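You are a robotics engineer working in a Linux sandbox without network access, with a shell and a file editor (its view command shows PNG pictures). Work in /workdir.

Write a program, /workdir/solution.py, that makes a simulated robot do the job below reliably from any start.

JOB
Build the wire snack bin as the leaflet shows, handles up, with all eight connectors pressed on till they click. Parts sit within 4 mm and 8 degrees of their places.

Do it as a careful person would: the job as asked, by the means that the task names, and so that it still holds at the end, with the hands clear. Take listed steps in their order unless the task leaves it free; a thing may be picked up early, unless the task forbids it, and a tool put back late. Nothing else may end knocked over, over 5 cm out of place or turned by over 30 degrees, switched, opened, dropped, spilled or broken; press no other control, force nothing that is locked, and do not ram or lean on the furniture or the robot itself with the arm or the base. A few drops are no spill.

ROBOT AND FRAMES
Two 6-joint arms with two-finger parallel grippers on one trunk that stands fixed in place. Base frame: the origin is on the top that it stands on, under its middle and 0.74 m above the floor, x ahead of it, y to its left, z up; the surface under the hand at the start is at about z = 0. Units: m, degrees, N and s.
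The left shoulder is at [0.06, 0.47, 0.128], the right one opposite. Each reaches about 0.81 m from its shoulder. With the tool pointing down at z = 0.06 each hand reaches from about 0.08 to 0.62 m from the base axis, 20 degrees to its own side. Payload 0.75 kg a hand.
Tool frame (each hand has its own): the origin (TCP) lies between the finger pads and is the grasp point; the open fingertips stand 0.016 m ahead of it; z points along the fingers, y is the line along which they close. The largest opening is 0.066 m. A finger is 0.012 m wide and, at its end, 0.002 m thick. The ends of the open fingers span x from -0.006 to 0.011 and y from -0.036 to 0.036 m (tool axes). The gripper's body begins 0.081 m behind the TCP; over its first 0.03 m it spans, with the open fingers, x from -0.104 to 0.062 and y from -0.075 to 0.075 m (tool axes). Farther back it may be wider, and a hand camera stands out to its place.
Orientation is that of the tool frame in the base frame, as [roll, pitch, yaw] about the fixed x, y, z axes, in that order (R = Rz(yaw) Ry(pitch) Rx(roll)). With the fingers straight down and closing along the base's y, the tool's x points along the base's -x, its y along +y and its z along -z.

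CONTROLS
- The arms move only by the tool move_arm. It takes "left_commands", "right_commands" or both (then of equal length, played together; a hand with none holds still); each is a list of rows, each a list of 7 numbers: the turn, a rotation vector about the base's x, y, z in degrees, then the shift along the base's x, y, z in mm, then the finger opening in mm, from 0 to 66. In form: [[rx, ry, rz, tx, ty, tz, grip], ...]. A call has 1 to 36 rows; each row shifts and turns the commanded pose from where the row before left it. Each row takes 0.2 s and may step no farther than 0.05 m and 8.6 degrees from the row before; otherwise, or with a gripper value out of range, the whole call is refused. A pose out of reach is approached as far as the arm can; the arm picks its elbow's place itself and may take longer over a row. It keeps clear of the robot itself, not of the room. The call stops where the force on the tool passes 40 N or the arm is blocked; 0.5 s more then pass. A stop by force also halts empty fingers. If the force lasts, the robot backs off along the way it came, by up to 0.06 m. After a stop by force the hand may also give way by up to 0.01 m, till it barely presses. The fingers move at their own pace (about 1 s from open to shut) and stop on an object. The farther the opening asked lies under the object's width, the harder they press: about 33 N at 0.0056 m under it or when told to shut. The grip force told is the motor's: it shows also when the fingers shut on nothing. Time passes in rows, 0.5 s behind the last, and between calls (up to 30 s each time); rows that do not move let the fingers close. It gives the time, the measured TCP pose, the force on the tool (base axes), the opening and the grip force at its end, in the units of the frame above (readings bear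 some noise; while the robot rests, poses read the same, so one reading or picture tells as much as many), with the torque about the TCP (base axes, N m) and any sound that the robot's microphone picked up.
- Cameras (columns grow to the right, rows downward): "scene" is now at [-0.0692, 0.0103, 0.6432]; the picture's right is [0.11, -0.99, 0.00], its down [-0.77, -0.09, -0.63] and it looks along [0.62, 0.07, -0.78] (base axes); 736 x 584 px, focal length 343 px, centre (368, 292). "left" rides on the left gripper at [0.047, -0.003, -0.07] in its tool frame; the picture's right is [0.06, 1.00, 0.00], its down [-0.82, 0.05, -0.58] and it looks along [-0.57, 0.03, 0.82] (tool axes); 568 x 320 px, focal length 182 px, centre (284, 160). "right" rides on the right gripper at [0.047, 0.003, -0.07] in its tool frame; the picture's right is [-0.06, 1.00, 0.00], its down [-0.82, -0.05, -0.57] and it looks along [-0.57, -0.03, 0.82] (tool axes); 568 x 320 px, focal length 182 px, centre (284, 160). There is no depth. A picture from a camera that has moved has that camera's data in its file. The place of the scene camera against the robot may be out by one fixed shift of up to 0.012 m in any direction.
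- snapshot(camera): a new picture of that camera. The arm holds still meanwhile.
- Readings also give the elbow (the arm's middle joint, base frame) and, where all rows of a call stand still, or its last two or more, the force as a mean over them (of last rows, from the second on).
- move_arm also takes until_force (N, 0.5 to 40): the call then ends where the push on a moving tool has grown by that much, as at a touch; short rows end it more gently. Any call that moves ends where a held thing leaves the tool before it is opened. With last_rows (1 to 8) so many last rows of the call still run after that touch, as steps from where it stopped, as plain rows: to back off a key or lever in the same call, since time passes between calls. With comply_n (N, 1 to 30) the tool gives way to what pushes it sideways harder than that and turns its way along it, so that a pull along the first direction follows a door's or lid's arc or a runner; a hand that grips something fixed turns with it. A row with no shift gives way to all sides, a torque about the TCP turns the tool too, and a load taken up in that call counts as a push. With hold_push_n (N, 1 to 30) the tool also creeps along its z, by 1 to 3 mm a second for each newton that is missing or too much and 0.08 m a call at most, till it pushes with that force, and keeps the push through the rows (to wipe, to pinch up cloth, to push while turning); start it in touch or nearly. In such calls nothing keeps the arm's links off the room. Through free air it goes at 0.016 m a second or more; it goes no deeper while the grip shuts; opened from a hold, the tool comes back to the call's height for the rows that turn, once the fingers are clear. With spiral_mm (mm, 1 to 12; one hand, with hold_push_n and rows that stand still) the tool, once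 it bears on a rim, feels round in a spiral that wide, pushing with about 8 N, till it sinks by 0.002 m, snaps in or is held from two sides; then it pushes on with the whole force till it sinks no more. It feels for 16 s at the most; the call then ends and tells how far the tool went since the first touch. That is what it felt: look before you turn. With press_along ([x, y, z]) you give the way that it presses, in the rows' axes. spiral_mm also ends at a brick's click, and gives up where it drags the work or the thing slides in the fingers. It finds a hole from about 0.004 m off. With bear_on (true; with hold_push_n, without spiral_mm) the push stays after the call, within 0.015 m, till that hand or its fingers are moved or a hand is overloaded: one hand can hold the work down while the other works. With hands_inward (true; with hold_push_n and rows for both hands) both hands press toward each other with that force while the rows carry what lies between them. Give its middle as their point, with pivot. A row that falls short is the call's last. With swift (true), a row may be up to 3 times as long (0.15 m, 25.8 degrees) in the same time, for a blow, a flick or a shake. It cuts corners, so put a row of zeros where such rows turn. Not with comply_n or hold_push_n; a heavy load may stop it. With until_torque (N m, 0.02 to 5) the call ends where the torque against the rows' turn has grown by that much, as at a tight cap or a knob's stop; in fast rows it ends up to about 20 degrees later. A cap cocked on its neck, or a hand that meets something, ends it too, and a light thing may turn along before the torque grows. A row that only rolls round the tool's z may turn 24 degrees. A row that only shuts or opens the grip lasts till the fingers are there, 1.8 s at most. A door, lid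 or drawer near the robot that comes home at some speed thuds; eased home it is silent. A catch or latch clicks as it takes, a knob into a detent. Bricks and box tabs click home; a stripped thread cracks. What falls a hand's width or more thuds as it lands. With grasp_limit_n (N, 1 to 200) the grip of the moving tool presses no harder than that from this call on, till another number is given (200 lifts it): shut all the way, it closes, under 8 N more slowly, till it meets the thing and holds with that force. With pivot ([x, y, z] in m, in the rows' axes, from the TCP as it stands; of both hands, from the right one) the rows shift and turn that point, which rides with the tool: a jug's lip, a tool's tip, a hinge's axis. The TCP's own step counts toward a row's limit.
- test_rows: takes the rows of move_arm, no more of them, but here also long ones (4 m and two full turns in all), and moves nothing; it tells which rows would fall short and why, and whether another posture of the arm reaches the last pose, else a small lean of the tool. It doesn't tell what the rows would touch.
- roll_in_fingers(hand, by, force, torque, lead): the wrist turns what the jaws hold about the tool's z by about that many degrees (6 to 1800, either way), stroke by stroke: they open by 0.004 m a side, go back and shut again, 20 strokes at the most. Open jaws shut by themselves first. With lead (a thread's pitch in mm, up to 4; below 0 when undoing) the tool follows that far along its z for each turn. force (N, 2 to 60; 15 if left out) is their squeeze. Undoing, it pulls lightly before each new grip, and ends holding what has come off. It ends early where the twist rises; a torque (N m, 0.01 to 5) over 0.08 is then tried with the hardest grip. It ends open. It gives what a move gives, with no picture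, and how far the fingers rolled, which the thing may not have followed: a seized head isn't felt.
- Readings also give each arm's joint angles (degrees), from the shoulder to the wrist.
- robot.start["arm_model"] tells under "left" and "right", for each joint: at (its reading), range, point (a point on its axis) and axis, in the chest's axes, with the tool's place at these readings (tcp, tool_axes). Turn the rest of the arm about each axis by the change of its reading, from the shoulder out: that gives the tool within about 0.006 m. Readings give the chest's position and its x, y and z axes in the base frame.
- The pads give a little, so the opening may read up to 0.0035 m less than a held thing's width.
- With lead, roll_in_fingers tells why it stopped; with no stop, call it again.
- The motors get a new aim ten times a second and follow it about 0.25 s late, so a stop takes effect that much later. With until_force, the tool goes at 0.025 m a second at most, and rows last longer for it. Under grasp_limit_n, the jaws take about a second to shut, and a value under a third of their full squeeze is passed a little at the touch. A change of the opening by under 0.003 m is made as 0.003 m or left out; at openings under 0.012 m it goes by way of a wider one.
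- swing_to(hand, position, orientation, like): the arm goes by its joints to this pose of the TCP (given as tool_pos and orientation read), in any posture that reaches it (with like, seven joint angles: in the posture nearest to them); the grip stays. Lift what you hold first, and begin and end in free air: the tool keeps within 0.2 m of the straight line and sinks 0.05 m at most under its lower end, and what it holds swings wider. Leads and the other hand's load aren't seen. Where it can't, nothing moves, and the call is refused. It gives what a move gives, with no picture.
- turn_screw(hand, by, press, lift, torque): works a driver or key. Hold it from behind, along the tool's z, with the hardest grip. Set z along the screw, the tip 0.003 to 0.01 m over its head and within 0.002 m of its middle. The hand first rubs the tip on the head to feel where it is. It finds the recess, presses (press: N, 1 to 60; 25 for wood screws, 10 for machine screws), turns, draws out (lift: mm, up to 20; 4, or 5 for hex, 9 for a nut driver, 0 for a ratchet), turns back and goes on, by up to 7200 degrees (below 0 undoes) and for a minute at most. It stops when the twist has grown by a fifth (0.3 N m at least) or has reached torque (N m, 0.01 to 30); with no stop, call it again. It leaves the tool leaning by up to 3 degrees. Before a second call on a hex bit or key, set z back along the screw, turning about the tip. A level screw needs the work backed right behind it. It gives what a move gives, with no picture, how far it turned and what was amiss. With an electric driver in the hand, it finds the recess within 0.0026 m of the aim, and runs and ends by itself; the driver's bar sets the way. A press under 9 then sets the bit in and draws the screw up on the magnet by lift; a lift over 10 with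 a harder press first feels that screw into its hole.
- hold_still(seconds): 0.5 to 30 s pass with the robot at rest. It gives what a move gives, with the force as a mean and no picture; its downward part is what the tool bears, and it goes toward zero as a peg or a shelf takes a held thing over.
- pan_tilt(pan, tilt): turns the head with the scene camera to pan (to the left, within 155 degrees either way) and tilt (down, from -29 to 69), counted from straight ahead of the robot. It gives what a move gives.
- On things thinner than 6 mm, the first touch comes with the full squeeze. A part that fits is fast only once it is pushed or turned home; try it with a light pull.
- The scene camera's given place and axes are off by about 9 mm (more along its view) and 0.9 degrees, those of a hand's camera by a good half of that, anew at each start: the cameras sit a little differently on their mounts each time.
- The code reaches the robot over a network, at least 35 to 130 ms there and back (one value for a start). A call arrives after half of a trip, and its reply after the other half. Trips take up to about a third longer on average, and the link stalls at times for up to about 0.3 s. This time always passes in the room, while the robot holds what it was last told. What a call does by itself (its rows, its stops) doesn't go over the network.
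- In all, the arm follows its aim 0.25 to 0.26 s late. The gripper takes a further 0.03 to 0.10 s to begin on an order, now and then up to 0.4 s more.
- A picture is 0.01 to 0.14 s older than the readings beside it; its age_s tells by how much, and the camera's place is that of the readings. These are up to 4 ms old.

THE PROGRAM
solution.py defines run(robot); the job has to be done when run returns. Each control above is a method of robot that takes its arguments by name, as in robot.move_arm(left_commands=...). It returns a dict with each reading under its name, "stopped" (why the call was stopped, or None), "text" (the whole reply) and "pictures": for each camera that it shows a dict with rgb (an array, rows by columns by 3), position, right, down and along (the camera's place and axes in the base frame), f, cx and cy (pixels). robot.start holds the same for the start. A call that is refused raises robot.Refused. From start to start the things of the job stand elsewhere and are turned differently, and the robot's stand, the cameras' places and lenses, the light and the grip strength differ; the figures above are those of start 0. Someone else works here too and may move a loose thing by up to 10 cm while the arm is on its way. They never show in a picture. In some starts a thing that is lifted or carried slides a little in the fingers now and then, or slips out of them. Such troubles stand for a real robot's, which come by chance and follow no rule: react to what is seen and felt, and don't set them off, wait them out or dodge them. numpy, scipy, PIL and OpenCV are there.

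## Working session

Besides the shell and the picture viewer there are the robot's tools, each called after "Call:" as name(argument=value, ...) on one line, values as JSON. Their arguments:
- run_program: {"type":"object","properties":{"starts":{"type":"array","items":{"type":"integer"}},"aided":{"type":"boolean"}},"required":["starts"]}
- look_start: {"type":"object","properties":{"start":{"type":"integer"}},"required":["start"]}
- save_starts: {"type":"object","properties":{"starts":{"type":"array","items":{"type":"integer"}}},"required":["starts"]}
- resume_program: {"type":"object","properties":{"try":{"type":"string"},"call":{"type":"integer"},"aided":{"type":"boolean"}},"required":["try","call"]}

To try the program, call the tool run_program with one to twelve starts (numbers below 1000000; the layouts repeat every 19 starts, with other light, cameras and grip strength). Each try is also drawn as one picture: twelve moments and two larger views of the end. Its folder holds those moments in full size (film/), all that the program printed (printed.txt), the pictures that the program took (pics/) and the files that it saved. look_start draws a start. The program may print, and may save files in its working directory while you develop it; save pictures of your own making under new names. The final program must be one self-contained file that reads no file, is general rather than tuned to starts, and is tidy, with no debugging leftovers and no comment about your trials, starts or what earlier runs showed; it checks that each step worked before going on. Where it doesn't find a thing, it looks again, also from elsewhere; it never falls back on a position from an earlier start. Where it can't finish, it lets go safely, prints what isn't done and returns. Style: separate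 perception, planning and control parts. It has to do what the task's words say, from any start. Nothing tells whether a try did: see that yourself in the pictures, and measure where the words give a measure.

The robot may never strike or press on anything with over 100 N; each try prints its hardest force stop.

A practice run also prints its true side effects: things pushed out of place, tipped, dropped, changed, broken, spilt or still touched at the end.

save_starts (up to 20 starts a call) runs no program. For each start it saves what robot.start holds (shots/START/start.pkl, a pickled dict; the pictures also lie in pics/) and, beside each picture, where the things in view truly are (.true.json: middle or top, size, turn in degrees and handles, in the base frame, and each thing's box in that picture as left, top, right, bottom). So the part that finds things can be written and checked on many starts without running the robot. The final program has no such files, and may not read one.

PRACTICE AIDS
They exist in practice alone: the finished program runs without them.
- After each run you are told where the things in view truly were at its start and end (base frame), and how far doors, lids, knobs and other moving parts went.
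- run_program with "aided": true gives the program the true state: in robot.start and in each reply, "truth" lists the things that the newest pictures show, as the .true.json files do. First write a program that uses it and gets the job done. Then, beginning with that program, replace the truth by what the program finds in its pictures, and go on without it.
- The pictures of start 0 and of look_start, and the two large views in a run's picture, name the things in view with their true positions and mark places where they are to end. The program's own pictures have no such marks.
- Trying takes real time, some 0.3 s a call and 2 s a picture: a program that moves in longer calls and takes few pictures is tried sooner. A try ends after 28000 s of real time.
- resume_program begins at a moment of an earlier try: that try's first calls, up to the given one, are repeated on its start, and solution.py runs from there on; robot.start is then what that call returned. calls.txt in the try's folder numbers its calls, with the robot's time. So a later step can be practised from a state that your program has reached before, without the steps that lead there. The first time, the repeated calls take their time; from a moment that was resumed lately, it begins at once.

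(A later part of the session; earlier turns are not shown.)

```bash
cd /workdir && cat src/70_job.py dev/wrap.py dev/expc.py dev/util.py dev/sub.py
```

```text
# ---------------------------------------------------------------------------
# The job
# ---------------------------------------------------------------------------

FINE_WEIGHTS = np.array([0.04, 0.04, 0.04, 1, 1, 0.4])
PANEL_WEIGHTS = np.array([0.05, 0.05, 0.1, 1, 1, 0.4])
CONNECTOR_PUSHES = (13, 0), (19, 0), (24, 0), (24, 3), (27, -6), (29, 3), (32, 0), (32, 4), (32, -8)
PANEL_PUSHES = (11, 0), (14, 0)


class Builder:
    """The left hand fits every part; the right hand passes it the panels and watches."""

    def __init__(self, robot):
        self.robot, self.room = robot, Room()
        self.left, self.right = Hand(robot, "left"), Hand(robot, "right")
        self.eyes = Eyes(robot, (self.left, self.right), self.room)

    # -- getting about

    def other_balls(self, hand):
        other = self.right if hand is self.left else self.left
        return arm_balls(other.arm, other.q, other.balls)

    def obstacles(self, hand, skip=()):
        return Obstacles(self.room.blocks(skip), self.other_balls(hand))

    def travel(self, hand, q, margin=0.025):
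        for leeway_left in margin, margin / 2:
            vias = route(hand.arm, hand.q, q, hand.balls, self.obstacles(hand), leeway_left)
            if vias:
                break
        else:
            raise Trouble("no free way for the %s arm" % hand.side)
        if not hand.follow([q for via in vias for q in (via, via)]):
            raise Trouble("the %s arm was stopped on its way" % hand.side)

    def reach(self, hand, T):
        q, room = hand.arm.joints(T)
        if room < 0:
            raise Trouble("out of the %s arm's reach" % hand.side)
        self.travel(hand, q)

    def park(self, hand):
        if abs(hand.q - PARKED).max() > 5 * DEG:
            self.travel(hand, PARKED)

    def settle(self, hand, target, point, drops, weights=FINE_WEIGHTS):
        """Comes down on a pose through these heights over it, as downward steps end most exactly."""
        for drop in drops:
            hand.nudge(shift(z=drop) @ target, point + drop * UP, weights)

    # -- looking around

    def survey(self):
        for hand in self.left, self.right:
            lifts = hand.q - np.outer(np.arange(0, 40, 2), [0, DEG, 0, 0, 0, 0])
            high = lifts[np.argmax(hand.arm.tool(lifts)[:, 2, 3] > 0.33)]
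            hand.follow([high, high, np.r_[0, high[1:]], PARKED])
        self.look_over_table()
        for hand in self.right, self.left:
            self.calibrate(hand)
            self.park(hand)
        self.look_over_table()
        self.find_panels()
        self.park(self.right)
        self.find_connectors()

    def look_over_table(self):
        for head in None, (0, 52), (15, 45), (-15, 45):
            if head:
                self.robot.pan_tilt(pan=head[0], tilt=head[1])
            view = self.eyes.snap("scene")
            if self.eyes.sight_floor(view) & self.eyes.sight_fixtures(view):
                return
        raise Trouble("the floor panel, the trays or the leaflet are not to be seen")

    def look(self, hand, target, distances, steepness, taken, rolls=(0,)):
        """A picture of the target from a posture unlike those taken before."""
        q = fresh_view(hand.arm, target, distances, steepness, hand.balls, self.obstacles(hand),
                       taken, rolls)
        if q is None:
            raise Trouble("no place to look from")
        taken.append(q)
        self.travel(hand, q, 0.04)
        return self.eyes.snap(hand.side)

    def calibrate(self, hand):
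        taken, good = [], 0
        for _ in range(12):
            view = self.look(hand, self.room.floor[:3, 3], (0.2, 0.26, 0.32), (38, 90), taken,
                             (0, -70 * DEG, 70 * DEG) if good > 1 else (0,))
            self.eyes.sight_fingers(view)
            good += self.eyes.sight_floor(view, rough=good < 3)
            if good == 6:
                return
        raise Trouble("the %s camera does not make out the floor panel" % hand.side)

    def find_connectors(self):
        room, views, taken = self.room, [], []
        self.left.opening = WIDEST
        for x, y in (0.03, 0), (-0.14, 0), (-0.05, 0), (-0.1, -0.1), (-0.1, 0.1), (0.05, 0):
            views.append(self.look(self.left, room.tray[:3, 3] + [x, y, 0], (0.22, 0.28), (40, 62),
                                   taken))
            if len(views) > 2:
                self.eyes.sight_connectors(views)
                if sum(bool(part.kind.slots) for part in room.loose) == 8 - len(
                        room.fitted(FOOT) + room.fitted(TOP)):
                    return

    def find_panels(self):
        room, views, taken = self.room, [], []
        self.right.opening, room.rack_known = WIDEST, False
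        for _ in range(5):
            views.append(self.look(self.right, room.rack[:3, 3] + 0.07 * UP, (0.2, 0.26), (25, 70),
                                   taken))
            if len(views) > 1:
                self.eyes.sight_panels(views)
                if sum(not part.kind.slots for part in room.loose) == 4 - len(
                        room.fitted(LONG) + room.fitted(SHORT)):
                    room.rack_known = True
                    return

    def watch(self, target):
        """A picture of a spot on the bin from the right hand."""
        self.right.opening = WIDEST
        return self.look(self.right, target, (0.2, 0.25, 0.3, 0.36), (25, 60), [])

    # -- connectors

    def take(self, hand, target):
        """From its waiting pose the hand moves in on a part and shuts."""
        hand.glide(target @ shift(z=-0.025))
        if not hand.glide(shift(z=0.005) @ target, until_force=15):
            raise Trouble("the %s hand met something on its way in" % hand.side)
        self.settle(hand, target, target[:3, 3], (0.002, 0))
        hand.grip(0)

    def fetch_connector(self, kind, seat):
        """Takes a loose connector up; gives the turn about its axis that it is to have on the seat."""
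        hand, room = self.left, self.room
        for _ in range(4):
            parts = [part for part in room.loose if part.kind is kind]
            plan = parts and plan_connector(hand.arm, parts, room.floor @ seat, room,
                                            self.other_balls(hand))
            if plan:
                part, grip, spin = plan
                planned = part.pose
                hand.opening = CONNECTOR_OPENING
                self.reach(hand, planned @ grip @ BACKED)
            if not plan or not self.eyes.sight_connector(self.eyes.snap(hand.side), part):
                self.find_connectors()
            elif abs(gap(planned, part.pose) / np.repeat([5 * DEG, 0.004], 3)).max() < 1:
                break
        else:
            raise Trouble("no %s can be gripped" % kind.name)
        self.take(hand, part.pose @ grip)
        if abs(hand.width - 0.034) > 0.004:
            raise Trouble("the grip missed the %s" % kind.name)
        room.loose.remove(part)
        hand.load = Part(kind, inv(hand.tool) @ part.pose)
        hand.load.pose[1, 3] = 0
        hand.glide(shift(z=0.05) @ hand.tool)
        return spin

    def sink(self, hand, seat, engaged, weights=FINE_WEIGHTS):
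        """Lowers the held part onto its seat till it bears; gives the free force reading."""
        target, point = seat @ inv(hand.load.pose), seat[:3, 3]
        hand.glide(shift(z=engaged + 0.011) @ target)
        self.settle(hand, target, point, engaged + np.array([0.008, 0.004]), weights)
        free, waits = hand.force, 4
        for _ in range(20):
            now = hand.tool @ hand.load.pose
            height = now[2, 3] - point[2]
            if hand.force[2] - free[2] > 7 or height < -0.004:
                break
            if height > engaged - 0.002:
                off = waits > 0 and norm((weights * hand.miss(target, point))[:5]) > 0.0015
                waits -= off
                self.settle(hand, target, point, [height - (0.0005 if off else 0.004)], weights)
            else:
                hand.nudge(shift(z=-0.004) @ hand.tool, now[:3, 3], weights * [1, 1, 1, 1, 1, 2.5])
        return free

    def press(self, hand, point, free, pushes):
        """Raises a straight push (N, each with a twist in degrees) till it snaps, and eases off."""
        start = hand.aim
        for level, spin in pushes:
            snapped = hand.clicked
            missing = level * UP - (hand.force - free)
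            if not hand.push(np.clip(missing * [0.6, 0.6, 0.9], -7, 7), point, spin * DEG * (not snapped)):
                return
            if snapped:
                break
        hand.send([start])

    def let_go(self, hand, opening, back=BACKED):
        hand.grip(opening)
        hand.load = None
        hand.glide(hand.tool @ back)

    def fit_connector(self, kind, corner):
        hand, room = self.left, self.room
        seat = connector_seat(kind, corner) if kind is FOOT else top_seat(room, corner)
        seat = seat @ self.fetch_connector(kind, seat)
        self.reach(hand, shift(z=0.04) @ room.floor @ seat @ inv(hand.load.pose))
        view = self.eyes.snap(hand.side)
        if not self.eyes.sight_floor(view):
            self.eyes.sight_floor(self.watch(room.floor[:3, 3]))
            self.park(self.right)
        self.eyes.sight_held_connector(view)
        hand.clicked = False
        free = self.sink(hand, room.floor @ seat, 0.01 if kind is FOOT else 0.021)
        self.press(hand, (room.floor @ seat)[:3, 3], free, CONNECTOR_PUSHES)
        self.let_go(hand, CONNECTOR_OPENING)
        room.built[kind, corner] = Part(kind, connector_seat(kind, corner))

    # -- panels

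    def fetch_panel(self, kind, seat):
        """The right hand draws a panel out of the rack; gives the plan for the rest of its way."""
        hand, room = self.right, self.room
        for _ in range(3):
            parts = [part for part in room.loose if part.kind is kind]
            relay = parts and plan_panel(hand.arm, self.left.arm, parts, room.floor @ seat, room)
            if relay:
                hand.opening = PANEL_OPENING
                self.reach(hand, relay.part.pose @ relay.give @ BACKED)
                if self.eyes.sight_panel([self.eyes.snap(hand.side), self.eyes.snap("scene")],
                                         relay.part):
                    break
            self.find_panels()
        else:
            raise Trouble("no %s can be gripped" % kind.name)
        self.take(hand, relay.part.pose @ relay.give)
        room.loose.remove(relay.part)
        hand.load = Part(kind, inv(hand.tool) @ relay.part.pose)
        hand.glide(shift(z=0.04) @ hand.tool)
        hand.load.pose = flush(hand.load.pose)
        return relay

    def hand_over(self, relay):
        giver, taker = self.right, self.left
        self.reach(giver, relay.station @ inv(giver.load.pose))
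        self.eyes.sight_held_panel([self.eyes.snap("scene")], giver)
        grip = giver.tool @ giver.load.pose @ relay.take
        taker.opening = PANEL_OPENING
        self.reach(taker, grip @ FAR_BACKED)
        self.eyes.snap("left")
        self.take(taker, grip)
        taker.load = Part(giver.load.kind, flush(inv(taker.tool) @ giver.tool @ giver.load.pose))
        self.let_go(giver, PANEL_OPENING, FAR_BACKED)
        self.park(giver)
        self.eyes.sight_held_panel([self.eyes.snap("scene"), self.eyes.snap("left")], taker)

    def fit_panel(self, wall):
        hand, room, kind = self.left, self.room, (LONG, SHORT)[wall % 2]
        self.park(hand)
        relay = self.fetch_panel(kind, wall_seat(wall))
        self.hand_over(relay)
        seat = wall_seat(wall) @ relay.spin
        self.reach(hand, room.floor @ wall_seat(wall) @ wall_hover(kind) @ relay.spin
                   @ inv(hand.load.pose))
        views = [self.watch((room.floor @ seat)[:3, 3] + 0.03 * UP), self.eyes.snap("left")]
        self.eyes.sight_floor(views[0])
        self.eyes.sight_held_panel(views, hand)
        hand.clicked = False
        free = self.sink(hand, room.floor @ seat, 0.021, PANEL_WEIGHTS)
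        self.press(hand, (room.floor @ seat)[:3, 3], free, PANEL_PUSHES)
        self.let_go(hand, PANEL_OPENING, FAR_BACKED)
        part = room.built[kind, wall] = Part(kind, wall_seat(wall))
        self.eyes.sight_wall([self.eyes.snap("right"), self.eyes.snap("left")], part)
        self.park(self.right)

    # -- the floor panel

    def drag_floor(self):
        """Slides the floor panel, by a fitted foot, to where the left hand reaches all of it."""
        hand, room = self.left, self.room
        for _ in range(3):
            plan = plan_drag(hand.arm, room, self.other_balls(hand))
            if not plan:
                return
            corner, grip, way = plan
            grip = room.built[FOOT, corner].pose @ grip
            hand.opening = CONNECTOR_OPENING
            self.reach(hand, room.floor @ grip @ BACKED)
            self.eyes.sight_floor(self.eyes.snap(hand.side))
            self.take(hand, room.floor @ grip)
            grip = inv(room.floor) @ hand.tool
            for leg in np.array_split(way[1:], 4):
                hand.follow(hand.arm.joints(shift(z=0.001) @ leg @ grip, hand.q)[0])
            room.floor = levelled(hand.tool @ inv(grip))
            self.let_go(hand, CONNECTOR_OPENING)
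            self.find_floor(moved=True)

    def find_floor(self, moved=False):
        taken, good = [], 0
        self.left.opening = WIDEST
        for _ in range(5):
            view = self.look(self.left, self.room.floor[:3, 3], (0.18, 0.24), (40, 90), taken)
            good += self.eyes.sight_floor(view, moved and not good)
            if good == 2:
                return
        raise Trouble("the floor panel is not to be seen")

    def fit_feet(self):
        room = self.room
        for _ in range(4):
            bare = [corner for corner in range(4) if corner not in room.fitted(FOOT)]
            away = norm(place(room.floor, STUDS[bare]) - self.left.arm.shoulder)
            self.fit_connector(FOOT, bare[away.argmin()])
            if len(bare) == 4:
                self.drag_floor()
import pickle as _pk, time as _time, traceback as _tb
np.set_printoptions(precision=2, suppress=True, linewidth=200)
def g6(A,B): return gap(A,B)/np.r_[[DEG]*3,[.001]*3]
class Spy:
    def __init__(s, robot):
        s.r=robot; s.start=robot.start; s.Refused=robot.Refused; s.n=0; s.t0=_time.time(); s.log=[]; s.limit=globals().get('LIMIT',2400)
        s.last=robot.start; s.seen={}; s.pics=0; s.sounds=[]
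        _pk.dump({k:v for k,v in robot.start.items()},open('start.pkl','wb'))
    def __reduce__(s): return (_get_spy,())
    def __getattr__(s, name):
        f=getattr(s.r,name)
        def call(**kw):
            if _time.time()-s.t0>s.limit: raise SystemExit('wall clock')
            r=f(**kw); s.n+=1
            if 'left_tool_pos' in r: s.last=r
            if name=='snapshot': s.pics+=1; s.truth=r.get('truth',[])
            extra=[l for l in r['text'].split('\n') if not l.startswith(('time','left_','right_','chest','head pan','left joints','right joints','stops so far'))]
            if extra and name!='snapshot': say('   !',s.n,' | '.join(extra)[:230])
            s.log.append((s.n,name,kw,{k:v for k,v in r.items() if k!='pictures'}))
            return r
        return call
    def true(s,name):
        say('   TRUTH',*['%s %s y%.1f t%.1f z%s;'%(t['name'],np.round(np.array(t['centre'])*1000),t['yaw'],t['tilt'],t['foot_top_z']) for t in s.truth if name in t['name']])
    def note(s,tag,**kw): s.log.append((s.n,'note',tag,_pk.loads(_pk.dumps(kw))))
def _get_spy(): return SPY
def say(*a): print(*a,file=TRACE,flush=True)
def checkpoint(b,tag): _pk.dump(b,open(f'ck_{SPY.n}.pkl','wb')); say('checkpoint',tag,SPY.n)
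def _as_lib():
    import sys,types
    m=types.ModuleType('lib'); m.__dict__.update(globals()); sys.modules['lib']=m
    for o in list(globals().values()):
        if getattr(o,'__module__',None)==__name__ and isinstance(o,(type,types.FunctionType)): o.__module__='lib'
    Kind.__reduce__=lambda s:[n for n in('FOOT','TOP','LONG','SHORT') if globals()[n] is s][0]
def restore(path):
    b=_pk.load(open(path,'rb')); return b
def _spy_on():
    _as_lib()
    g=globals(); m0=g['match']; v0=View.__init__
    def init(s,*a): v0(s,*a); s.index=SPY.pics; s.call=SPY.n
    View.__init__=init
    def match(views,shape,*a,**k):
        r=m0(views,shape,*a,**k)
        for v in views:
            M=carried(r.pose,shape((v.eye-r.pose[:3,3])@r.pose[:3,:3])); uv=v.project(M[:,:3])[0]
            SPY.log.append((SPY.n,'match',v.index,dict(uv=uv[v.shows(uv)].astype('float32'),share=r.share,count=r.count,pose=r.pose,camera=v.camera,by=_tb.extract_stack(limit=2)[0].name)))
        return r
    g['match']=match
    p0=Eyes.posed
    def posed(s,v):
        r=p0(s,v); SPY.log.append((SPY.n,'view',v.index,dict(camera=v.camera,name=v.name,q={k:h.q for k,h in s.hands.items()},tool={k:h.tool for k,h in s.hands.items()},mount={k:h.arm.mount() for k,h in s.hands.items()},width={k:h.width for k,h in s.hands.items()},load={k:h.load and (h.load.kind.name,h.load.pose.copy()) for k,h in s.hands.items()},floor=s.room.floor))); return r
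    Eyes.posed=posed
    def trace(cls,name):
        f=getattr(cls,name)
        def w(s,*a,**k):
            before=s.room.floor; loads={n:h.load and h.load.pose.copy() for n,h in s.hands.items()}; parts=[(p,p.pose.copy()) for p in a if isinstance(p,Part)]
            r=f(s,*a,**k); o=[]
            if name=='sight_floor' and before is not None: o=[g6(before,s.room.floor)[2:5],'cost %.0f n %d'%(s.calibration.cost,len(s.calibration.stands))]
            if 'held' in name: o=[g6(loads[n],h.load.pose) for n,h in s.hands.items() if h.load]
            o+=[g6(T,p.pose) for p,T in parts]
            say('  ',SPY.n,name,*['%s#%d'%(v.name,v.index) for v in a if isinstance(v,View)],r if isinstance(r,(bool,np.bool_,type(None))) else '',*o); return r
        setattr(cls,name,w)
    for n in dir(Eyes):
        if n.startswith('sight_'): trace(Eyes,n)
    def step(name):
        f=getattr(Builder,name)
        def w(s,*a,**k):
            say(SPY.n,name,*[getattr(x,'name',getattr(x,'side',x)) for x in a if isinstance(x,(Kind,Hand,int,str,np.integer))],'wall %.0f cpu %.0f'%(_time.time()-SPY.t0,_time.process_time()))
            old=s.__dict__.get('_ref')
            if name in('sink',): s._ref=a[1]; Hand._watch=(a[0],a[1])
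            try: return f(s,*a,**k)
            except Trouble as e: say('   TROUBLE in',name,e); raise
            finally:
                if name in('let_go',): Hand._watch=None
        setattr(Builder,name,w)
    for n,f in list(vars(Builder).items()):
        if callable(f) and not n.startswith('_') and n not in('other_balls','obstacles','travel','reach','settle','look','park'): step(n)
    Hand._watch=None; n0=Hand._note
    def _note(s,r):
        n0(s,r)
        if Hand._watch and Hand._watch[0] is s and s.load: say('     ',SPY.n,g6(Hand._watch[1],s.tool@s.load.pose),'F',s.force,'w %.1f'%(s.width*1000))
    Hand._note=_note
_run=run
def run(robot):
    global SPY,TRACE
    TRACE=open('trace.txt','w'); SPY=Spy(robot); c0=_time.process_time(); _spy_on()
    try: _run(SPY)
    except BaseException: print(_tb.format_exc()[-900:]); say(_tb.format_exc())
    finally:
        _pk.dump(SPY.log,open('log.pkl','wb')); print('calls',SPY.n,'pics',SPY.pics,'wall %.0f cpu %.0f'%(_time.time()-SPY.t0,_time.process_time()-c0))
LIMIT=2400
def run(robot):
    b=Builder(robot); b.survey(); checkpoint(b,'survey')
    b.fit_feet(); b.park(b.left); checkpoint(b,'feet')
    b.eyes.snap('scene'); robot.true('foot'); robot.true('floor')
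    for w in 0,2,1,3:
        b.fit_panel(w); robot.true('panel'); checkpoint(b,'wall')
    for c in range(4):
        b.fit_connector(TOP,c); checkpoint(b,'top')
    b.park(b.left); b.eyes.snap('scene'); robot.true('')
import sys,json,pickle,glob,time; sys.path.insert(0,'/workdir/dev')
from lib import *
from tile import tile
np.set_printoptions(precision=2,suppress=True,linewidth=200)
import lib; lib._get_spy=lambda:None
def pic(path):
    d=json.load(open(path[:-4]+'.json')); d['rgb']=cv2.imread(path)[...,::-1].copy(); return d
def draw(v,pts,s=2,img=None,col=(0,255,0),r=6):
    if img is None: img=cv2.resize(v.rgb.astype('uint8'),None,fx=s,fy=s,interpolation=cv2.INTER_CUBIC)
    uv,z=v.project(np.asarray(pts)[:,:3])
    for u in (uv[z>0.01]+.5)*s-.5:
        if abs(u).max()<1e4: cv2.circle(img,(int(round(u[0]*8)),int(round(u[1]*8))),r,col,-1,cv2.LINE_AA,3)
    return img
def shp(v,shape,T): return carried(T,shape((v.eye-T[:3,3])@T[:3,:3]))
def things(n): return json.load(open(f'/workdir/shots/{n}/pics/000_scene.true.json'))['things']
def g6(A,B): return gap(A,B)/np.r_[[DEG]*3,[.001]*3]
def runlog(run):
    """log entries; snapshots get the path of their picture"""
    d=f'/workdir/runs/{run}'; L=pickle.load(open(d+'/log.pkl','rb')); files=sorted((f for f in glob.glob(d+'/pics/*.png') if '/000_' not in f),key=lambda f:int(f.split('/')[-1].split('_')[0])); i=0; last=None
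    for e in L:
        if e[1]=='snapshot': last=e[3]['file']=files[i] if i<len(files) else None; i+=1
        if e[1]=='note': e[3]['file']=last
    return L
def notes(L,tag): return [e[3] for e in L if e[1]=='note' and e[2]==tag]
def overlay(run,idx,s=2,by=None,crop=None):
    """picture number idx (1-based, order of snapshots) with the logged matches"""
    L=runlog(run); f=[e[3]['file'] for e in L if e[1]=='snapshot'][idx-1]
    img=cv2.resize(cv2.imread(f)[...,::-1],None,fx=s,fy=s,interpolation=cv2.INTER_CUBIC); txt=[]
    for e in L:
        if e[1]=='match' and e[2]==idx and (by is None or e[3]['by'] in by):
            col=(0,255,0) if e[3]['share']>.7 else (255,255,0) if e[3]['share']>.5 else (255,0,0)
            for u in (e[3]['uv']+.5)*s-.5: cv2.circle(img,(int(round(u[0]*8)),int(round(u[1]*8))),6,col,-1,cv2.LINE_AA,3)
            txt.append('%s %.2f'%(e[3]['by'][-9:],e[3]['share']))
    if crop: img=img[crop[1]*s:crop[3]*s,crop[0]*s:crop[2]*s].copy()
    cv2.putText(img,'#%d '%idx+' '.join(txt)[:110],(4,14),0,.45,(0,255,255),1)
    return img
def view_of(run,idx,L=None):
    L=L or runlog(run); f=[e[3]['file'] for e in L if e[1]=='snapshot'][idx-1]
    d=[e[3] for e in L if e[1]=='view' and e[2]==idx][-1]; v=View(pic(f),d['name']); v.camera=d['camera']; v.info=d; v.index=idx
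    if v.name!='scene': hide_fingers(v,v.camera@inv(d['mount'][v.name]),d['width'][v.name])
    return v
def joint_log(run,side):
    st=pickle.load(open(f'/workdir/runs/{run}/start.pkl','rb')); A=Arm(st,side); aim=A.read_joints(st); T=A.chain(aim)[0]; out=[]
    for e in runlog(run):
        if e[1]=='move_arm' and side+'_commands' in e[2]:
            for r in e[2][side+'_commands']: T=nudged(T,np.r_[np.array(r[:3])*DEG,np.array(r[3:6])/1000])
            q=A.read_joints(e[3])
            if e[3]['stopped']: T=A.chain(q)[0]
            out.append((e[0],A.solve(T,q)[0],q,np.array(e[3][side+'_ft_force']),len(e[2][side+'_commands'])))
    return out
def last_overlay(run,idx,s=2,crop=None,by=None):
    L=runlog(run); f=[e[3]['file'] for e in L if e[1]=='snapshot'][idx-1]
    img=cv2.resize(cv2.imread(f)[...,::-1],None,fx=s,fy=s,interpolation=cv2.INTER_CUBIC)
    es=[e for e in L if e[1]=='match' and e[2]==idx and (by is None or e[3]['by'] in by)]
    if es:
        for u in (es[-1][3]['uv']+.5)*s-.5: cv2.circle(img,(int(round(u[0]*8)),int(round(u[1]*8))),6,(0,255,0),-1,cv2.LINE_AA,3)
    if crop: img=img[crop[1]*s:crop[3]*s,crop[0]*s:crop[2]*s].copy()
    cv2.putText(img,'#%d '%idx+(' %.2f'%es[-1][3]['share'] if es else ''),(4,14),0,.45,(0,255,255),1); return img
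def snaps(run): return [(i+1,e[0],e[2]['camera']) for i,e in enumerate(e for e in runlog(run) if e[1]=='snapshot')]
def sub(f,*pairs):
    f='/workdir/'+f; s=open(f).read()
    for a,b in pairs:
        assert a in s,(f,a); s=s.replace(a,b)
    open(f,'w').write(s)
def between(f,a,b,new):
    f='/workdir/'+f; s=open(f).read(); i=s.index(a); j=s.index(b,i+1) if b else len(s); open(f,'w').write(s[:i]+new+s[j:])
```

```bash
cd /workdir && ls runs runs/010_start1 && sed -n 1,400p runs/010_start1/trace.txt | cut -c1-170 | awk 'NR>=1' | grep -v '^      ' | head -150
```

```text
runs:
002_start0
003_start0
004_start0
005_start0
006_start0
006_start2
006_start8
007_start1
007_start3
007_start8
008_start1
008_start8
009_start1
009_start8
010_start1
010_start7

runs/010_start1:
calls.txt
ck_168.pkl
ck_218.pkl
ck_263.pkl
ck_315.pkl
ck_365.pkl
ck_396.pkl
ck_423.pkl
ck_44.pkl
ck_454.pkl
ck_484.pkl
film
film.png
log.pkl
pics
printed.txt
solution.py
start.pkl
trace.txt
0 survey wall 0 cpu 1
2 look_over_table wall 7 cpu 1
   3 sight_floor scene#1 True
   3 sight_fixtures scene#1 True
3 calibrate right wall 9 cpu 1
   5 sight_fingers right#2 None
   5 sight_floor right#2 True [ 0.46  4.09 12.58] cost 5 n 1
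   7 sight_fingers right#3 None
   7 sight_floor right#3 True [0.02 0.39 0.32] cost 7 n 1
   9 sight_fingers right#4 None
   9 sight_floor right#4 True [ 0.08 -0.   -1.98] cost 10 n 1
   11 sight_fingers right#5 None
   11 sight_floor right#5 True [-0.01 -0.03  0.26] cost 10 n 1
   13 sight_fingers right#6 None
   13 sight_floor right#6 True [-0.05 -0.53  0.46] cost 13 n 1
   15 sight_fingers right#7 None
   15 sight_floor right#7 True [-0.02 -0.2   0.11] cost 14 n 1
16 calibrate left wall 35 cpu 3
   18 sight_fingers left#8 None
   18 sight_floor left#8 True [-0.13  3.   -0.93] cost 25 n 1
   20 sight_fingers left#9 None
   20 sight_floor left#9 True [-0.13  1.55 -0.01] cost 28 n 1
   22 sight_fingers left#10 None
   22 sight_floor left#10 True [-0.09  0.95 -0.22] cost 30 n 1
   24 sight_fingers left#11 None
   24 sight_floor left#11 True [-0.06  0.52  0.08] cost 34 n 1
   26 sight_fingers left#12 None
   26 sight_floor left#12 True [ 0.02 -0.24  0.16] cost 36 n 1
   29 sight_fingers left#13 None
   29 sight_floor left#13 True [-0.01  0.07  0.12] cost 37 n 1
30 look_over_table wall 66 cpu 5
   31 sight_floor scene#14 True [ 0.   -0.   -0.03] cost 37 n 1
   31 sight_fixtures scene#14 True
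31 find_panels wall 68 cpu 5
   35 sight_panels None
36 find_connectors wall 80 cpu 7
   42 sight_connectors None
   44 sight_connectors None
checkpoint survey 44
44 fit_feet wall 98 cpu 12
44 fit_connector foot connector 2 wall 98 cpu 12
44 fetch_connector foot connector wall 98 cpu 12
   46 sight_connector left#21 True [0.07 0.05 0.35 0.15 0.16 0.33]
46 take left wall 106 cpu 13
   54 sight_floor left#22 True [ 0.02 -0.31  0.01] cost 38 n 1
   54 sight_held_connector left#22 True [-0.09 -0.68  0.02 -0.41 -0.06  1.13]
54 sink left wall 119 cpu 13
62 press left wall 130 cpu 13
   ! 67 heard: snap
69 let_go left wall 142 cpu 14
71 drag_floor wall 144 cpu 14
   73 sight_floor left#23 True [ 0.01 -0.08 -0.05] cost 51 n 1
73 take left wall 153 cpu 17
82 let_go left wall 172 cpu 17
84 find_floor wall 174 cpu 17
   86 sight_floor left#24 True [0.63 0.44 1.94] cost 52 n 2
   88 sight_floor left#25 True [ 0.02  0.03 -0.  ] cost 53 n 2
88 fit_connector foot connector 1 wall 184 cpu 19
88 fetch_connector foot connector wall 184 cpu 19
   90 sight_connector left#26 True [-0.08 -0.15 -3.1  -0.28 -0.2   0.38]
90 take left wall 190 cpu 20
   98 sight_floor left#27 True [-0.    0.22  0.01] cost 58 n 2
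   98 sight_held_connector left#27 True [-1.59 -0.55 -5.07 -0.47 -0.12  0.56]
98 sink left wall 201 cpu 21
105 press left wall 211 cpu 21
   ! 110 heard: snap
112 let_go left wall 224 cpu 21
114 fit_connector foot connector 3 wall 228 cpu 21
114 fetch_connector foot connector wall 228 cpu 21
   116 sight_connector left#28 True [-0.15 -0.14  0.03 -0.24 -0.27  0.85]
116 take left wall 233 cpu 21
   124 sight_floor left#29 True [0.06 0.14 0.21] cost 79 n 2
   124 sight_held_connector left#29 True [-0.04 -0.8  -0.45 -0.09  0.24  0.61]
124 sink left wall 251 cpu 22
130 press left wall 264 cpu 22
   ! 134 heard: snap
136 let_go left wall 277 cpu 22
138 fit_connector foot connector 0 wall 280 cpu 22
138 fetch_connector foot connector wall 280 cpu 22
   140 sight_connector left#30 True [-0.05  0.    1.33 -0.48  0.09  0.67]
140 take left wall 288 cpu 22
   148 sight_floor left#31 False [0. 0. 0.] cost 79 n 2
148 watch wall 310 cpu 22
   150 sight_floor right#32 True [-0.   -0.11  0.03] cost 81 n 2
   151 sight_held_connector left#31 True [ 0.38 -1.26  0.39  0.58  0.    0.2 ]
151 sink left wall 329 cpu 23
159 press left wall 348 cpu 23
   ! 163 heard: snap
165 let_go left wall 362 cpu 23
checkpoint feet 168
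   TRUTH foot connector [331. 280.  24.] y87.0 t0.0 z[0.006, 0.041]; foot connector [479.  58.  24.] y90.0 t1.0 z[0.006, 0.041]; foot connector [481. 278.  24.] y89.0 t0.
   TRUTH wire floor panel [405. 169.   8.] y89.0 t0.0 z[0.0, 0.016];
169 fit_panel 0 wall 372 cpu 23
169 fetch_panel long panel wall 372 cpu 23
   172 sight_panel True [-0.12 -0.48  0.27 -3.69  1.96  1.62]
172 take right wall 382 cpu 23
178 hand_over wall 394 cpu 23
   181 sight_held_panel True [ 0.24  3.89  0.21  6.83 -1.42  5.38]
183 take left wall 431 cpu 24
188 let_go right wall 445 cpu 24
   193 sight_held_panel True [-0.8   0.54 -0.13  2.1   1.38 -1.74]
194 watch wall 471 cpu 25
   197 sight_floor right#40 True [0.   0.05 0.06] cost 84 n 2
   197 sight_held_panel True [ 0.75 -0.27  0.16 -2.08 -0.8  -2.47]
197 sink left wall 482 cpu 26
210 press left wall 513 cpu 26
213 let_go left wall 520 cpu 26
   217 sight_wall True [ 3.38 -0.17 -0.28  1.04 -0.21  1.09]
   TRUTH wire floor panel [405. 169.   8.] y89.0 t0.0 z[0.0, 0.016]; long wire panel [476. 168.  89.] y-91.0 t3.0 z[0.02, 0.158]; short wire panel [ 492. -238.   62.] y17
checkpoint wall 218
218 fit_panel 2 wall 534 cpu 27
219 fetch_panel long panel wall 539 cpu 27
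   222 sight_panel True [ 0.1  -0.22 -0.07 -2.54  0.8  -1.59]
222 take right wall 545 cpu 27
228 hand_over wall 556 cpu 27
   231 sight_held_panel True [-0.    0.36  0.33 -3.06 -0.44  3.83]
233 take left wall 585 cpu 28
238 let_go right wall 597 cpu 28
   243 sight_held_panel True [-0.18  0.56 -0.9  -0.13  0.22 -0.16]
244 watch wall 620 cpu 29
   247 sight_floor right#50 True [-0.02 -0.11 -0.04] cost 87 n 2
   247 sight_held_panel False [0. 0. 0. 0. 0. 0.]
247 sink left wall 629 cpu 30
255 press left wall 646 cpu 30
258 let_go left wall 656 cpu 30
   262 sight_wall True [ 0.1  -0.23  0.09  2.41 -0.68  0.48]
   TRUTH wire floor panel [405. 169.   8.] y89.0 t0.0 z[0.0, 0.016]; long wire panel [476. 168.  89.] y-91.0 t3.0 z[0.02, 0.158]; short wire panel [ 492. -238.   62.] y17
checkpoint wall 263
263 fit_panel 1 wall 669 cpu 30
264 fetch_panel short panel wall 673 cpu 30
   267 sight_panel True [-0.3   0.04 -0.57  3.08 -2.01 -3.5 ]
267 take right wall 681 cpu 31
273 hand_over wall 692 cpu 31
   276 sight_held_panel True [-0.15  0.22  0.39 -0.87  0.17 -2.55]
278 take left wall 713 cpu 31
283 let_go right wall 723 cpu 31
   288 sight_held_panel True [-0.3   0.46 -0.11  1.17 -0.04 -0.27]
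289 watch wall 747 cpu 32
   292 sight_floor right#60 True [-0.01 -0.02  0.03] cost 91 n 2
   292 sight_held_panel True [ 0.05  0.02  0.35 -0.62  1.61 -0.05]
292 sink left wall 756 cpu 33
307 press left wall 794 cpu 33
310 let_go left wall 805 cpu 33
   314 sight_wall True [-0.34  0.61  1.02  1.38  1.84  0.63]
   TRUTH wire floor panel [406. 168.   8.] y89.0 t0.0 z[0.0, 0.016]; long wire panel [478. 166.  89.] y-91.0 t2.0 z[0.02, 0.158]; short wire panel [408. 278.  78.] y-1.0 
checkpoint wall 315
315 fit_panel 3 wall 818 cpu 33
316 fetch_panel short panel wall 820 cpu 33
   319 sight_panel True [ 0.07 -0.02 -0.78  0.38 -0.58 -0.37]
319 take right wall 828 cpu 33
```

View /workdir/start0/pics/000_scene.png

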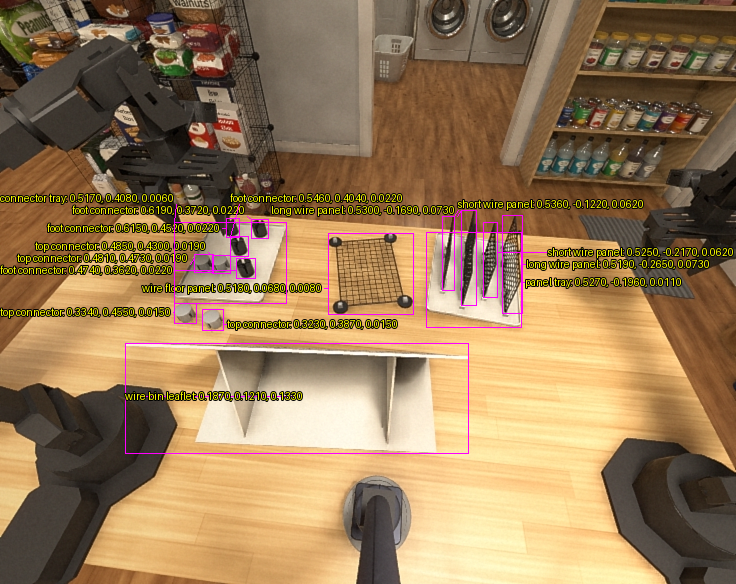

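```bash
cd /workdir && awk '/^197 sink/,/^218 fit_panel/' runs/010_start1/trace.txt | cut -c1-150; awk '/^365 fit_connector/,0' runs/010_start1/trace.txt | cut -c1-150 | head -150
```

```text
197 sink left wall 482 cpu 26
      198 [ 0.09  0.53  0.   -0.36  0.51 33.3 ] F [ 5.6 -2.4  0.2] w 3.2
      199 [ 0.18 -0.21 -0.31  0.85  0.6  28.5 ] F [ 5.3 -3.4  0.2] w 3.2
      200 [ 0.18 -0.16 -0.01  0.04  0.46 25.72] F [ 5.7 -3.4 -0.8] w 3.2
      201 [ 0.1  -0.35  0.16  0.55  0.13 23.71] F [ 5.8 -2.6  0.9] w 3.2
      202 [ 0.16 -0.37 -0.11 -0.16  0.26 19.95] F [ 5.4 -3.1  0.2] w 3.2
      203 [ 0.1  -0.72 -0.06  0.22 -0.1  14.2 ] F [ 5.8 -2.8 -0.5] w 3.2
      204 [ 0.1  -0.84 -0.17 -0.1   0.22 11.23] F [ 5.9 -2.5  0.4] w 3.2
      205 [ 0.09 -0.99 -0.15  0.07  0.4   7.77] F [ 5.3 -2.   0. ] w 3.2
      206 [ 0.08 -1.13 -0.16  0.14  0.76  4.74] F [ 5.2 -2.9 -0.1] w 3.2
      207 [ 0.02 -1.42 -0.2   0.42  0.49  1.18] F [ 5.8 -2.7  0.4] w 3.2
      208 [-0.16 -1.85 -0.07  0.7   0.33 -0.02] F [ 5.4 -1.4  2.3] w 3.2
      209 [-0.39 -2.25 -0.05  1.31 -0.05 -0.04] F [ 4.4 -0.8  5.5] w 3.2
      210 [-0.7  -2.84 -0.24  2.13 -0.6  -0.18] F [ 4.2 -0.8  7. ] w 3.2
210 press left wall 513 cpu 26
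      211 [-0.73 -3.11 -0.12  1.92 -0.7  -0.16] F [ 3.  -0.7  8.9] w 3.2
      212 [-0.68 -3.08 -0.2   0.74 -0.61  0.02] F [ 8.4 -3.4 11.1] w 3.2
      213 [-0.72 -3.17 -0.26  0.99 -0.72 -0.04] F [ 2.2 -0.2  5. ] w 3.2
213 let_go left wall 520 cpu 26
      214 [-0.71 -3.16 -0.26  0.92 -0.72 -0.11] F [ 1.5 -0.8  1. ] w 30.1
   217 sight_wall True [ 3.38 -0.17 -0.28  1.04 -0.21  1.09]
   TRUTH wire floor panel [405. 169.   8.] y89.0 t0.0 z[0.0, 0.016]; long wire panel [476. 168.  89.] y-91.0 t3.0 z[0.02, 0.158]; short wire panel [ 4
checkpoint wall 218
218 fit_panel 2 wall 534 cpu 27
365 fit_connector top connector 0 wall 983 cpu 36
365 fetch_connector top connector wall 983 cpu 36
   368 sight_connector left#74 True [-0.09 -0.06  0.13  0.04  0.08  0.06]
368 take left wall 992 cpu 37
   376 sight_floor left#75 False [0. 0. 0.] cost 120 n 2
376 watch wall 1012 cpu 37
   378 sight_floor right#76 True [-0.02  0.07 -0.06] cost 140 n 2
   379 sight_held_connector left#75 True [-0.51  0.42 -1.1  -0.23  0.18  0.18]
379 sink left wall 1023 cpu 37
      380 [ 0.16 -0.03 -0.03  0.98  0.47 29.48] F [ 0.8 -1.3  1.1] w 34.6
      381 [ 0.21  0.29 -0.03  0.14  0.66 27.72] F [ 1.3 -1.5  1.3] w 34.6
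      382 [ 0.2   0.56 -0.02 -0.57  0.51 25.72] F [ 0.9 -2.2  1.9] w 34.6
      383 [ 0.2   0.58  0.   -0.23  0.1  21.5 ] F [ 1.5 -1.1  1.5] w 34.6
      384 [-0.35  0.13  0.02  1.55 -1.85 20.87] F [ 2.3 -2.3  9.6] w 34.6
384 press left wall 1028 cpu 37
      385 [-0.79 -0.17  0.03  1.84 -2.89 20.81] F [ 3.8 -3.7 15.7] w 34.6
      386 [-0.75 -0.18  0.04  2.38 -1.84 20.92] F [ 4.4 -3.3 18.8] w 34.6
      387 [-0.63  0.04  0.32  2.43 -0.62 18.7 ] F [ 1.1 -1.5 19.5] w 34.6
      388 [-0.54 -0.15  3.02  3.56  1.19 18.25] F [ 4.  -4.1 25.3] w 34.6
      389 [-0.8  -0.   -1.53  3.81  1.82 18.37] F [-0.1  0.4 22. ] w 34.9
      390 [-0.45  0.01 -0.15  3.04  2.12 17.04] F [ 3.7 -5.3 29.6] w 34.9
      391 [-0.22  0.3   0.25  1.81  2.93 14.33] F [ 2.4 -4.1 26.9] w 35.2
      392 [0.28 0.62 3.96 0.8  4.11 9.26] F [-0.8 -1.5 24.7] w 35.2
      393 [ 0.53  1.49 -1.78 -0.59  4.32  2.36] F [ 2.2 -4.7 26.1] w 35.5
      394 [ 0.74  1.32 -0.45 -0.16  2.08  5.43] F [-3.8  3.2 -2. ] w 34.9
394 let_go left wall 1054 cpu 37
      395 [ 0.76  1.19 -0.27 -0.09  1.63  6.38] F [-0.1  0.6  0.2] w 48.0
checkpoint top 396
396 fit_connector top connector 1 wall 1058 cpu 37
396 fetch_connector top connector wall 1058 cpu 37
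   398 sight_connector left#77 True [-0.    0.04  0.75 -0.51  0.34  0.15]
398 take left wall 1064 cpu 38
   406 sight_floor left#78 True [-0.03  0.11  0.12] cost 163 n 2
   406 sight_held_connector left#78 True [ 0.04  0.43  0.66  1.07 -0.14 -0.32]
406 sink left wall 1080 cpu 38
      407 [ 0.19  0.39 -0.11 -0.49  0.38 29.05] F [ 1.3 -0.3  1.4] w 34.6
      408 [ 0.26  0.56 -0.1  -0.85  0.67 27.85] F [ 0.9 -0.3  0.8] w 34.6
      409 [ 0.22  0.33 -0.08 -0.47  0.57 24.9 ] F [0.7 0.5 1.4] w 34.6
      410 [-0.48  0.01 -0.15  0.22 -0.94 21.59] F [ 1.3 -0.1  5.2] w 34.6
      411 [-0.98 -0.57 -0.14  2.02 -2.45 21.13] F [ 2.4 -1.6 13.5] w 34.6
411 press left wall 1088 cpu 38
      412 [-1.   -0.6  -0.13  1.76 -2.35 21.32] F [ 0.2 -0.3 11.2] w 34.6
      413 [-0.99 -0.67  0.03  1.48 -2.08 21.18] F [ 0.3  0.9 16.7] w 34.6
      414 [-0.91 -0.54 -0.09  0.9  -1.88 21.09] F [ 1.6 -1.  23.1] w 34.6
      415 [-1.27 -0.5   2.57  0.14 -2.13 21.1 ] F [ 3.8 -1.3 25.3] w 34.6
      416 [-0.61 -1.09 -2.57 -0.27  0.95 21.18] F [-0.8  0.9 18.7] w 34.6
      417 [-0.94 -0.58 -0.04 -0.75  0.25 21.2 ] F [ 2.8 -0.9 28. ] w 34.6
      418 [-0.84 -0.52 -0.11 -1.4  -0.09 19.48] F [ 4.  -1.6 26.7] w 35.2
      419 [-0.51  0.05  3.48 -3.68  0.78 12.76] F [ 2.9  0.3 25.7] w 35.2
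      420 [ 0.21  1.23 -3.2  -5.63  4.47  4.37] F [-0.7  0.5 23. ] w 34.9
      421 [ 0.09  1.46 -0.01 -3.72  2.84  6.98] F [-2.8  1.  -1. ] w 34.9
421 let_go left wall 1124 cpu 38
      422 [ 0.37  1.25 -0.07 -3.32  2.7   7.48] F [-3.6  1.4 -1.1] w 47.7
checkpoint top 423
423 fit_connector top connector 2 wall 1129 cpu 38
423 fetch_connector top connector wall 1129 cpu 38
   425 sight_connector left#79 True [-0.11  0.02  0.02 -0.03  0.04 -0.68]
425 take left wall 1135 cpu 39
   433 sight_floor left#80 False [0. 0. 0.] cost 163 n 2
433 watch wall 1151 cpu 39
   435 sight_floor right#81 True [-0.02  0.01  0.04] cost 180 n 2
   436 sight_held_connector left#80 True [ 0.12 -1.94  1.56  1.92  0.44 -5.06]
436 sink left wall 1162 cpu 40
      437 [-0.04 -0.19 -0.16 -1.93  0.9  30.21] F [-2.6  1.8 -1.2] w 34.6
      438 [ 0.29 -0.08  0.25 -0.   -0.74 29.  ] F [-1.1  1.3 -1.5] w 34.6
      439 [ 0.46  0.36 -0.   -0.1  -1.44 26.63] F [-2.9  1.5  0.9] w 34.6
      440 [ 0.67  0.43 -0.14  0.52 -1.35 26.46] F [-5.1  1.8  5.4] w 34.6
      441 [ 0.77  0.36 -0.28  0.82 -1.28 26.57] F [-3.5  0.9  7.4] w 34.6
      442 [ 0.88  0.4  -0.02  1.05 -1.29 26.53] F [-3.6  1.1 11.3] w 34.6
442 press left wall 1175 cpu 40
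      443 [ 1.11  0.27 -0.13  1.38 -0.66 26.46] F [-3.   1.2 12.8] w 34.6
      444 [ 1.11  0.39 -0.08  1.29 -0.7  26.28] F [-3.   0.4 16.1] w 34.6
      445 [ 1.21  0.36 -0.19  1.5  -0.54 26.25] F [-0.8  0.  20.7] w 34.6
      446 [ 0.98  0.62  2.68  1.46 -0.31 25.61] F [ 0.   0.8 26.2] w 34.9
      447 [ 1.35  0.34 -2.66  1.18  0.41 25.1 ] F [-2.2 -0.1 22.9] w 34.6
      448 [ 1.01  0.57 -0.33  1.38  0.02 24.59] F [ 0.4 -0.1 26.9] w 34.9
      449 [ 1.15  0.51 -0.05  1.37  0.34 24.06] F [-0.3  0.1 27.5] w 34.9
      450 [ 1.18  1.    3.88  0.49  0.55 20.05] F [ 1.4 -0.8 27.6] w 35.2
      451 [ 2.04  0.84 -3.65  0.65  1.15 15.85] F [-1.4  0.1 24.6] w 34.9
      452 [ 2.03  1.85  0.03  0.33  2.23 15.98] F [-1.9  1.8  0.4] w 34.9
452 let_go left wall 1218 cpu 40
      453 [ 2.1   1.85  0.03  0.5   1.92 15.83] F [-0.4 -0.3  0.7] w 47.7
checkpoint top 454
454 fit_connector top connector 3 wall 1229 cpu 40
454 fetch_connector top connector wall 1229 cpu 40
   456 sight_connector left#82 True [-0.12 -0.07  0.19 -0.49  0.21  0.37]
456 take left wall 1233 cpu 40
   464 sight_floor left#83 True [-0.02 -0.1   0.06] cost 202 n 2
   464 sight_held_connector left#83 True [-0.33  0.7  -0.51 -0.12  0.12  0.62]
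464 sink left wall 1250 cpu 40
      465 [-0.39 -0.49  0.11  1.69 -1.88 35.64] F [ 2.1 -4.3  0.6] w 34.6
      466 [-0.5  -0.54 -0.01  0.94 -1.06 29.46] F [ 3.  -5.1  0.8] w 34.6
      467 [-0.4  -0.21 -0.03  0.05  0.42 26.92] F [ 2.7 -4.9  1.5] w 34.6
      468 [-0.68 -0.26 -0.1  -0.26  0.15 22.97] F [ 2.6 -3.1  1.3] w 34.6
      469 [-0.87 -0.38 -0.14 -0.14 -0.1  20.93] F [ 2.4 -3.9  0.5] w 34.6
      470 [-1.15 -0.53 -0.19  0.08  0.38 14.74] F [ 2.5 -4.1  0.4] w 34.6
      471 [-1.22 -0.56 -0.3  -0.34  0.72 12.43] F [ 2.  -3.2  0.8] w 34.6
      472 [-1.62 -0.79 -0.4  -0.23  0.11  8.81] F [ 3.1 -4.1  0.7] w 34.6
      473 [-1.92 -0.97 -0.52 -0.44  0.09  3.9 ] F [ 2.  -3.8  0.7] w 34.6
      474 [-2.1  -1.02 -0.47 -0.74  0.29  2.17] F [ 1.6 -3.   2.9] w 34.6
      475 [-3.11 -1.46 -0.37 -0.44  0.31  1.88] F [ 1.6 -1.8  6.1] w 34.6
      476 [-3.48 -1.63 -0.29 -0.04 -0.2   1.68] F [ 0.2 -0.9  8. ] w 34.6
      477 [-4.44 -2.34 -0.35  0.38 -0.81  1.48] F [0.3 0.  9.5] w 34.6
477 press left wall 1282 cpu 41
      478 [-4.46 -2.51 -0.75 -0.16  0.08 -0.27] F [ 1.7 -4.8 12.1] w 34.6
      479 [-4.28 -2.41 -0.94 -1.54  0.29 -1.05] F [ 2.  -4.9 13. ] w 34.6
   ! 480 heard: snap
      480 [-3.96 -2.29 -1.28 -2.61  1.28 -2.67] F [  3.9 -10.4  14.6] w 34.9
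      481 [-3.91 -2.34 -1.32 -3.03  1.3  -2.8 ] F [ 3.1 -7.5 22.9] w 34.9
      482 [-4.04 -2.31 -1.28 -2.97  0.73 -2.62] F [-0.8  0.3  2. ] w 34.9
482 let_go left wall 1306 cpu 41
      483 [-4.1  -2.28 -0.87 -2.17  1.17 -2.53] F [-0.6  1.2  0.5] w 48.0
checkpoint top 484
   TRUTH wire floor panel [405. 169.   8.] y89.0 t0.0 z[0.0, 0.016]; long wire panel [478. 166.  89.] y-91.0 t3.0 z[0.02, 0.158]; short wire panel [40
```

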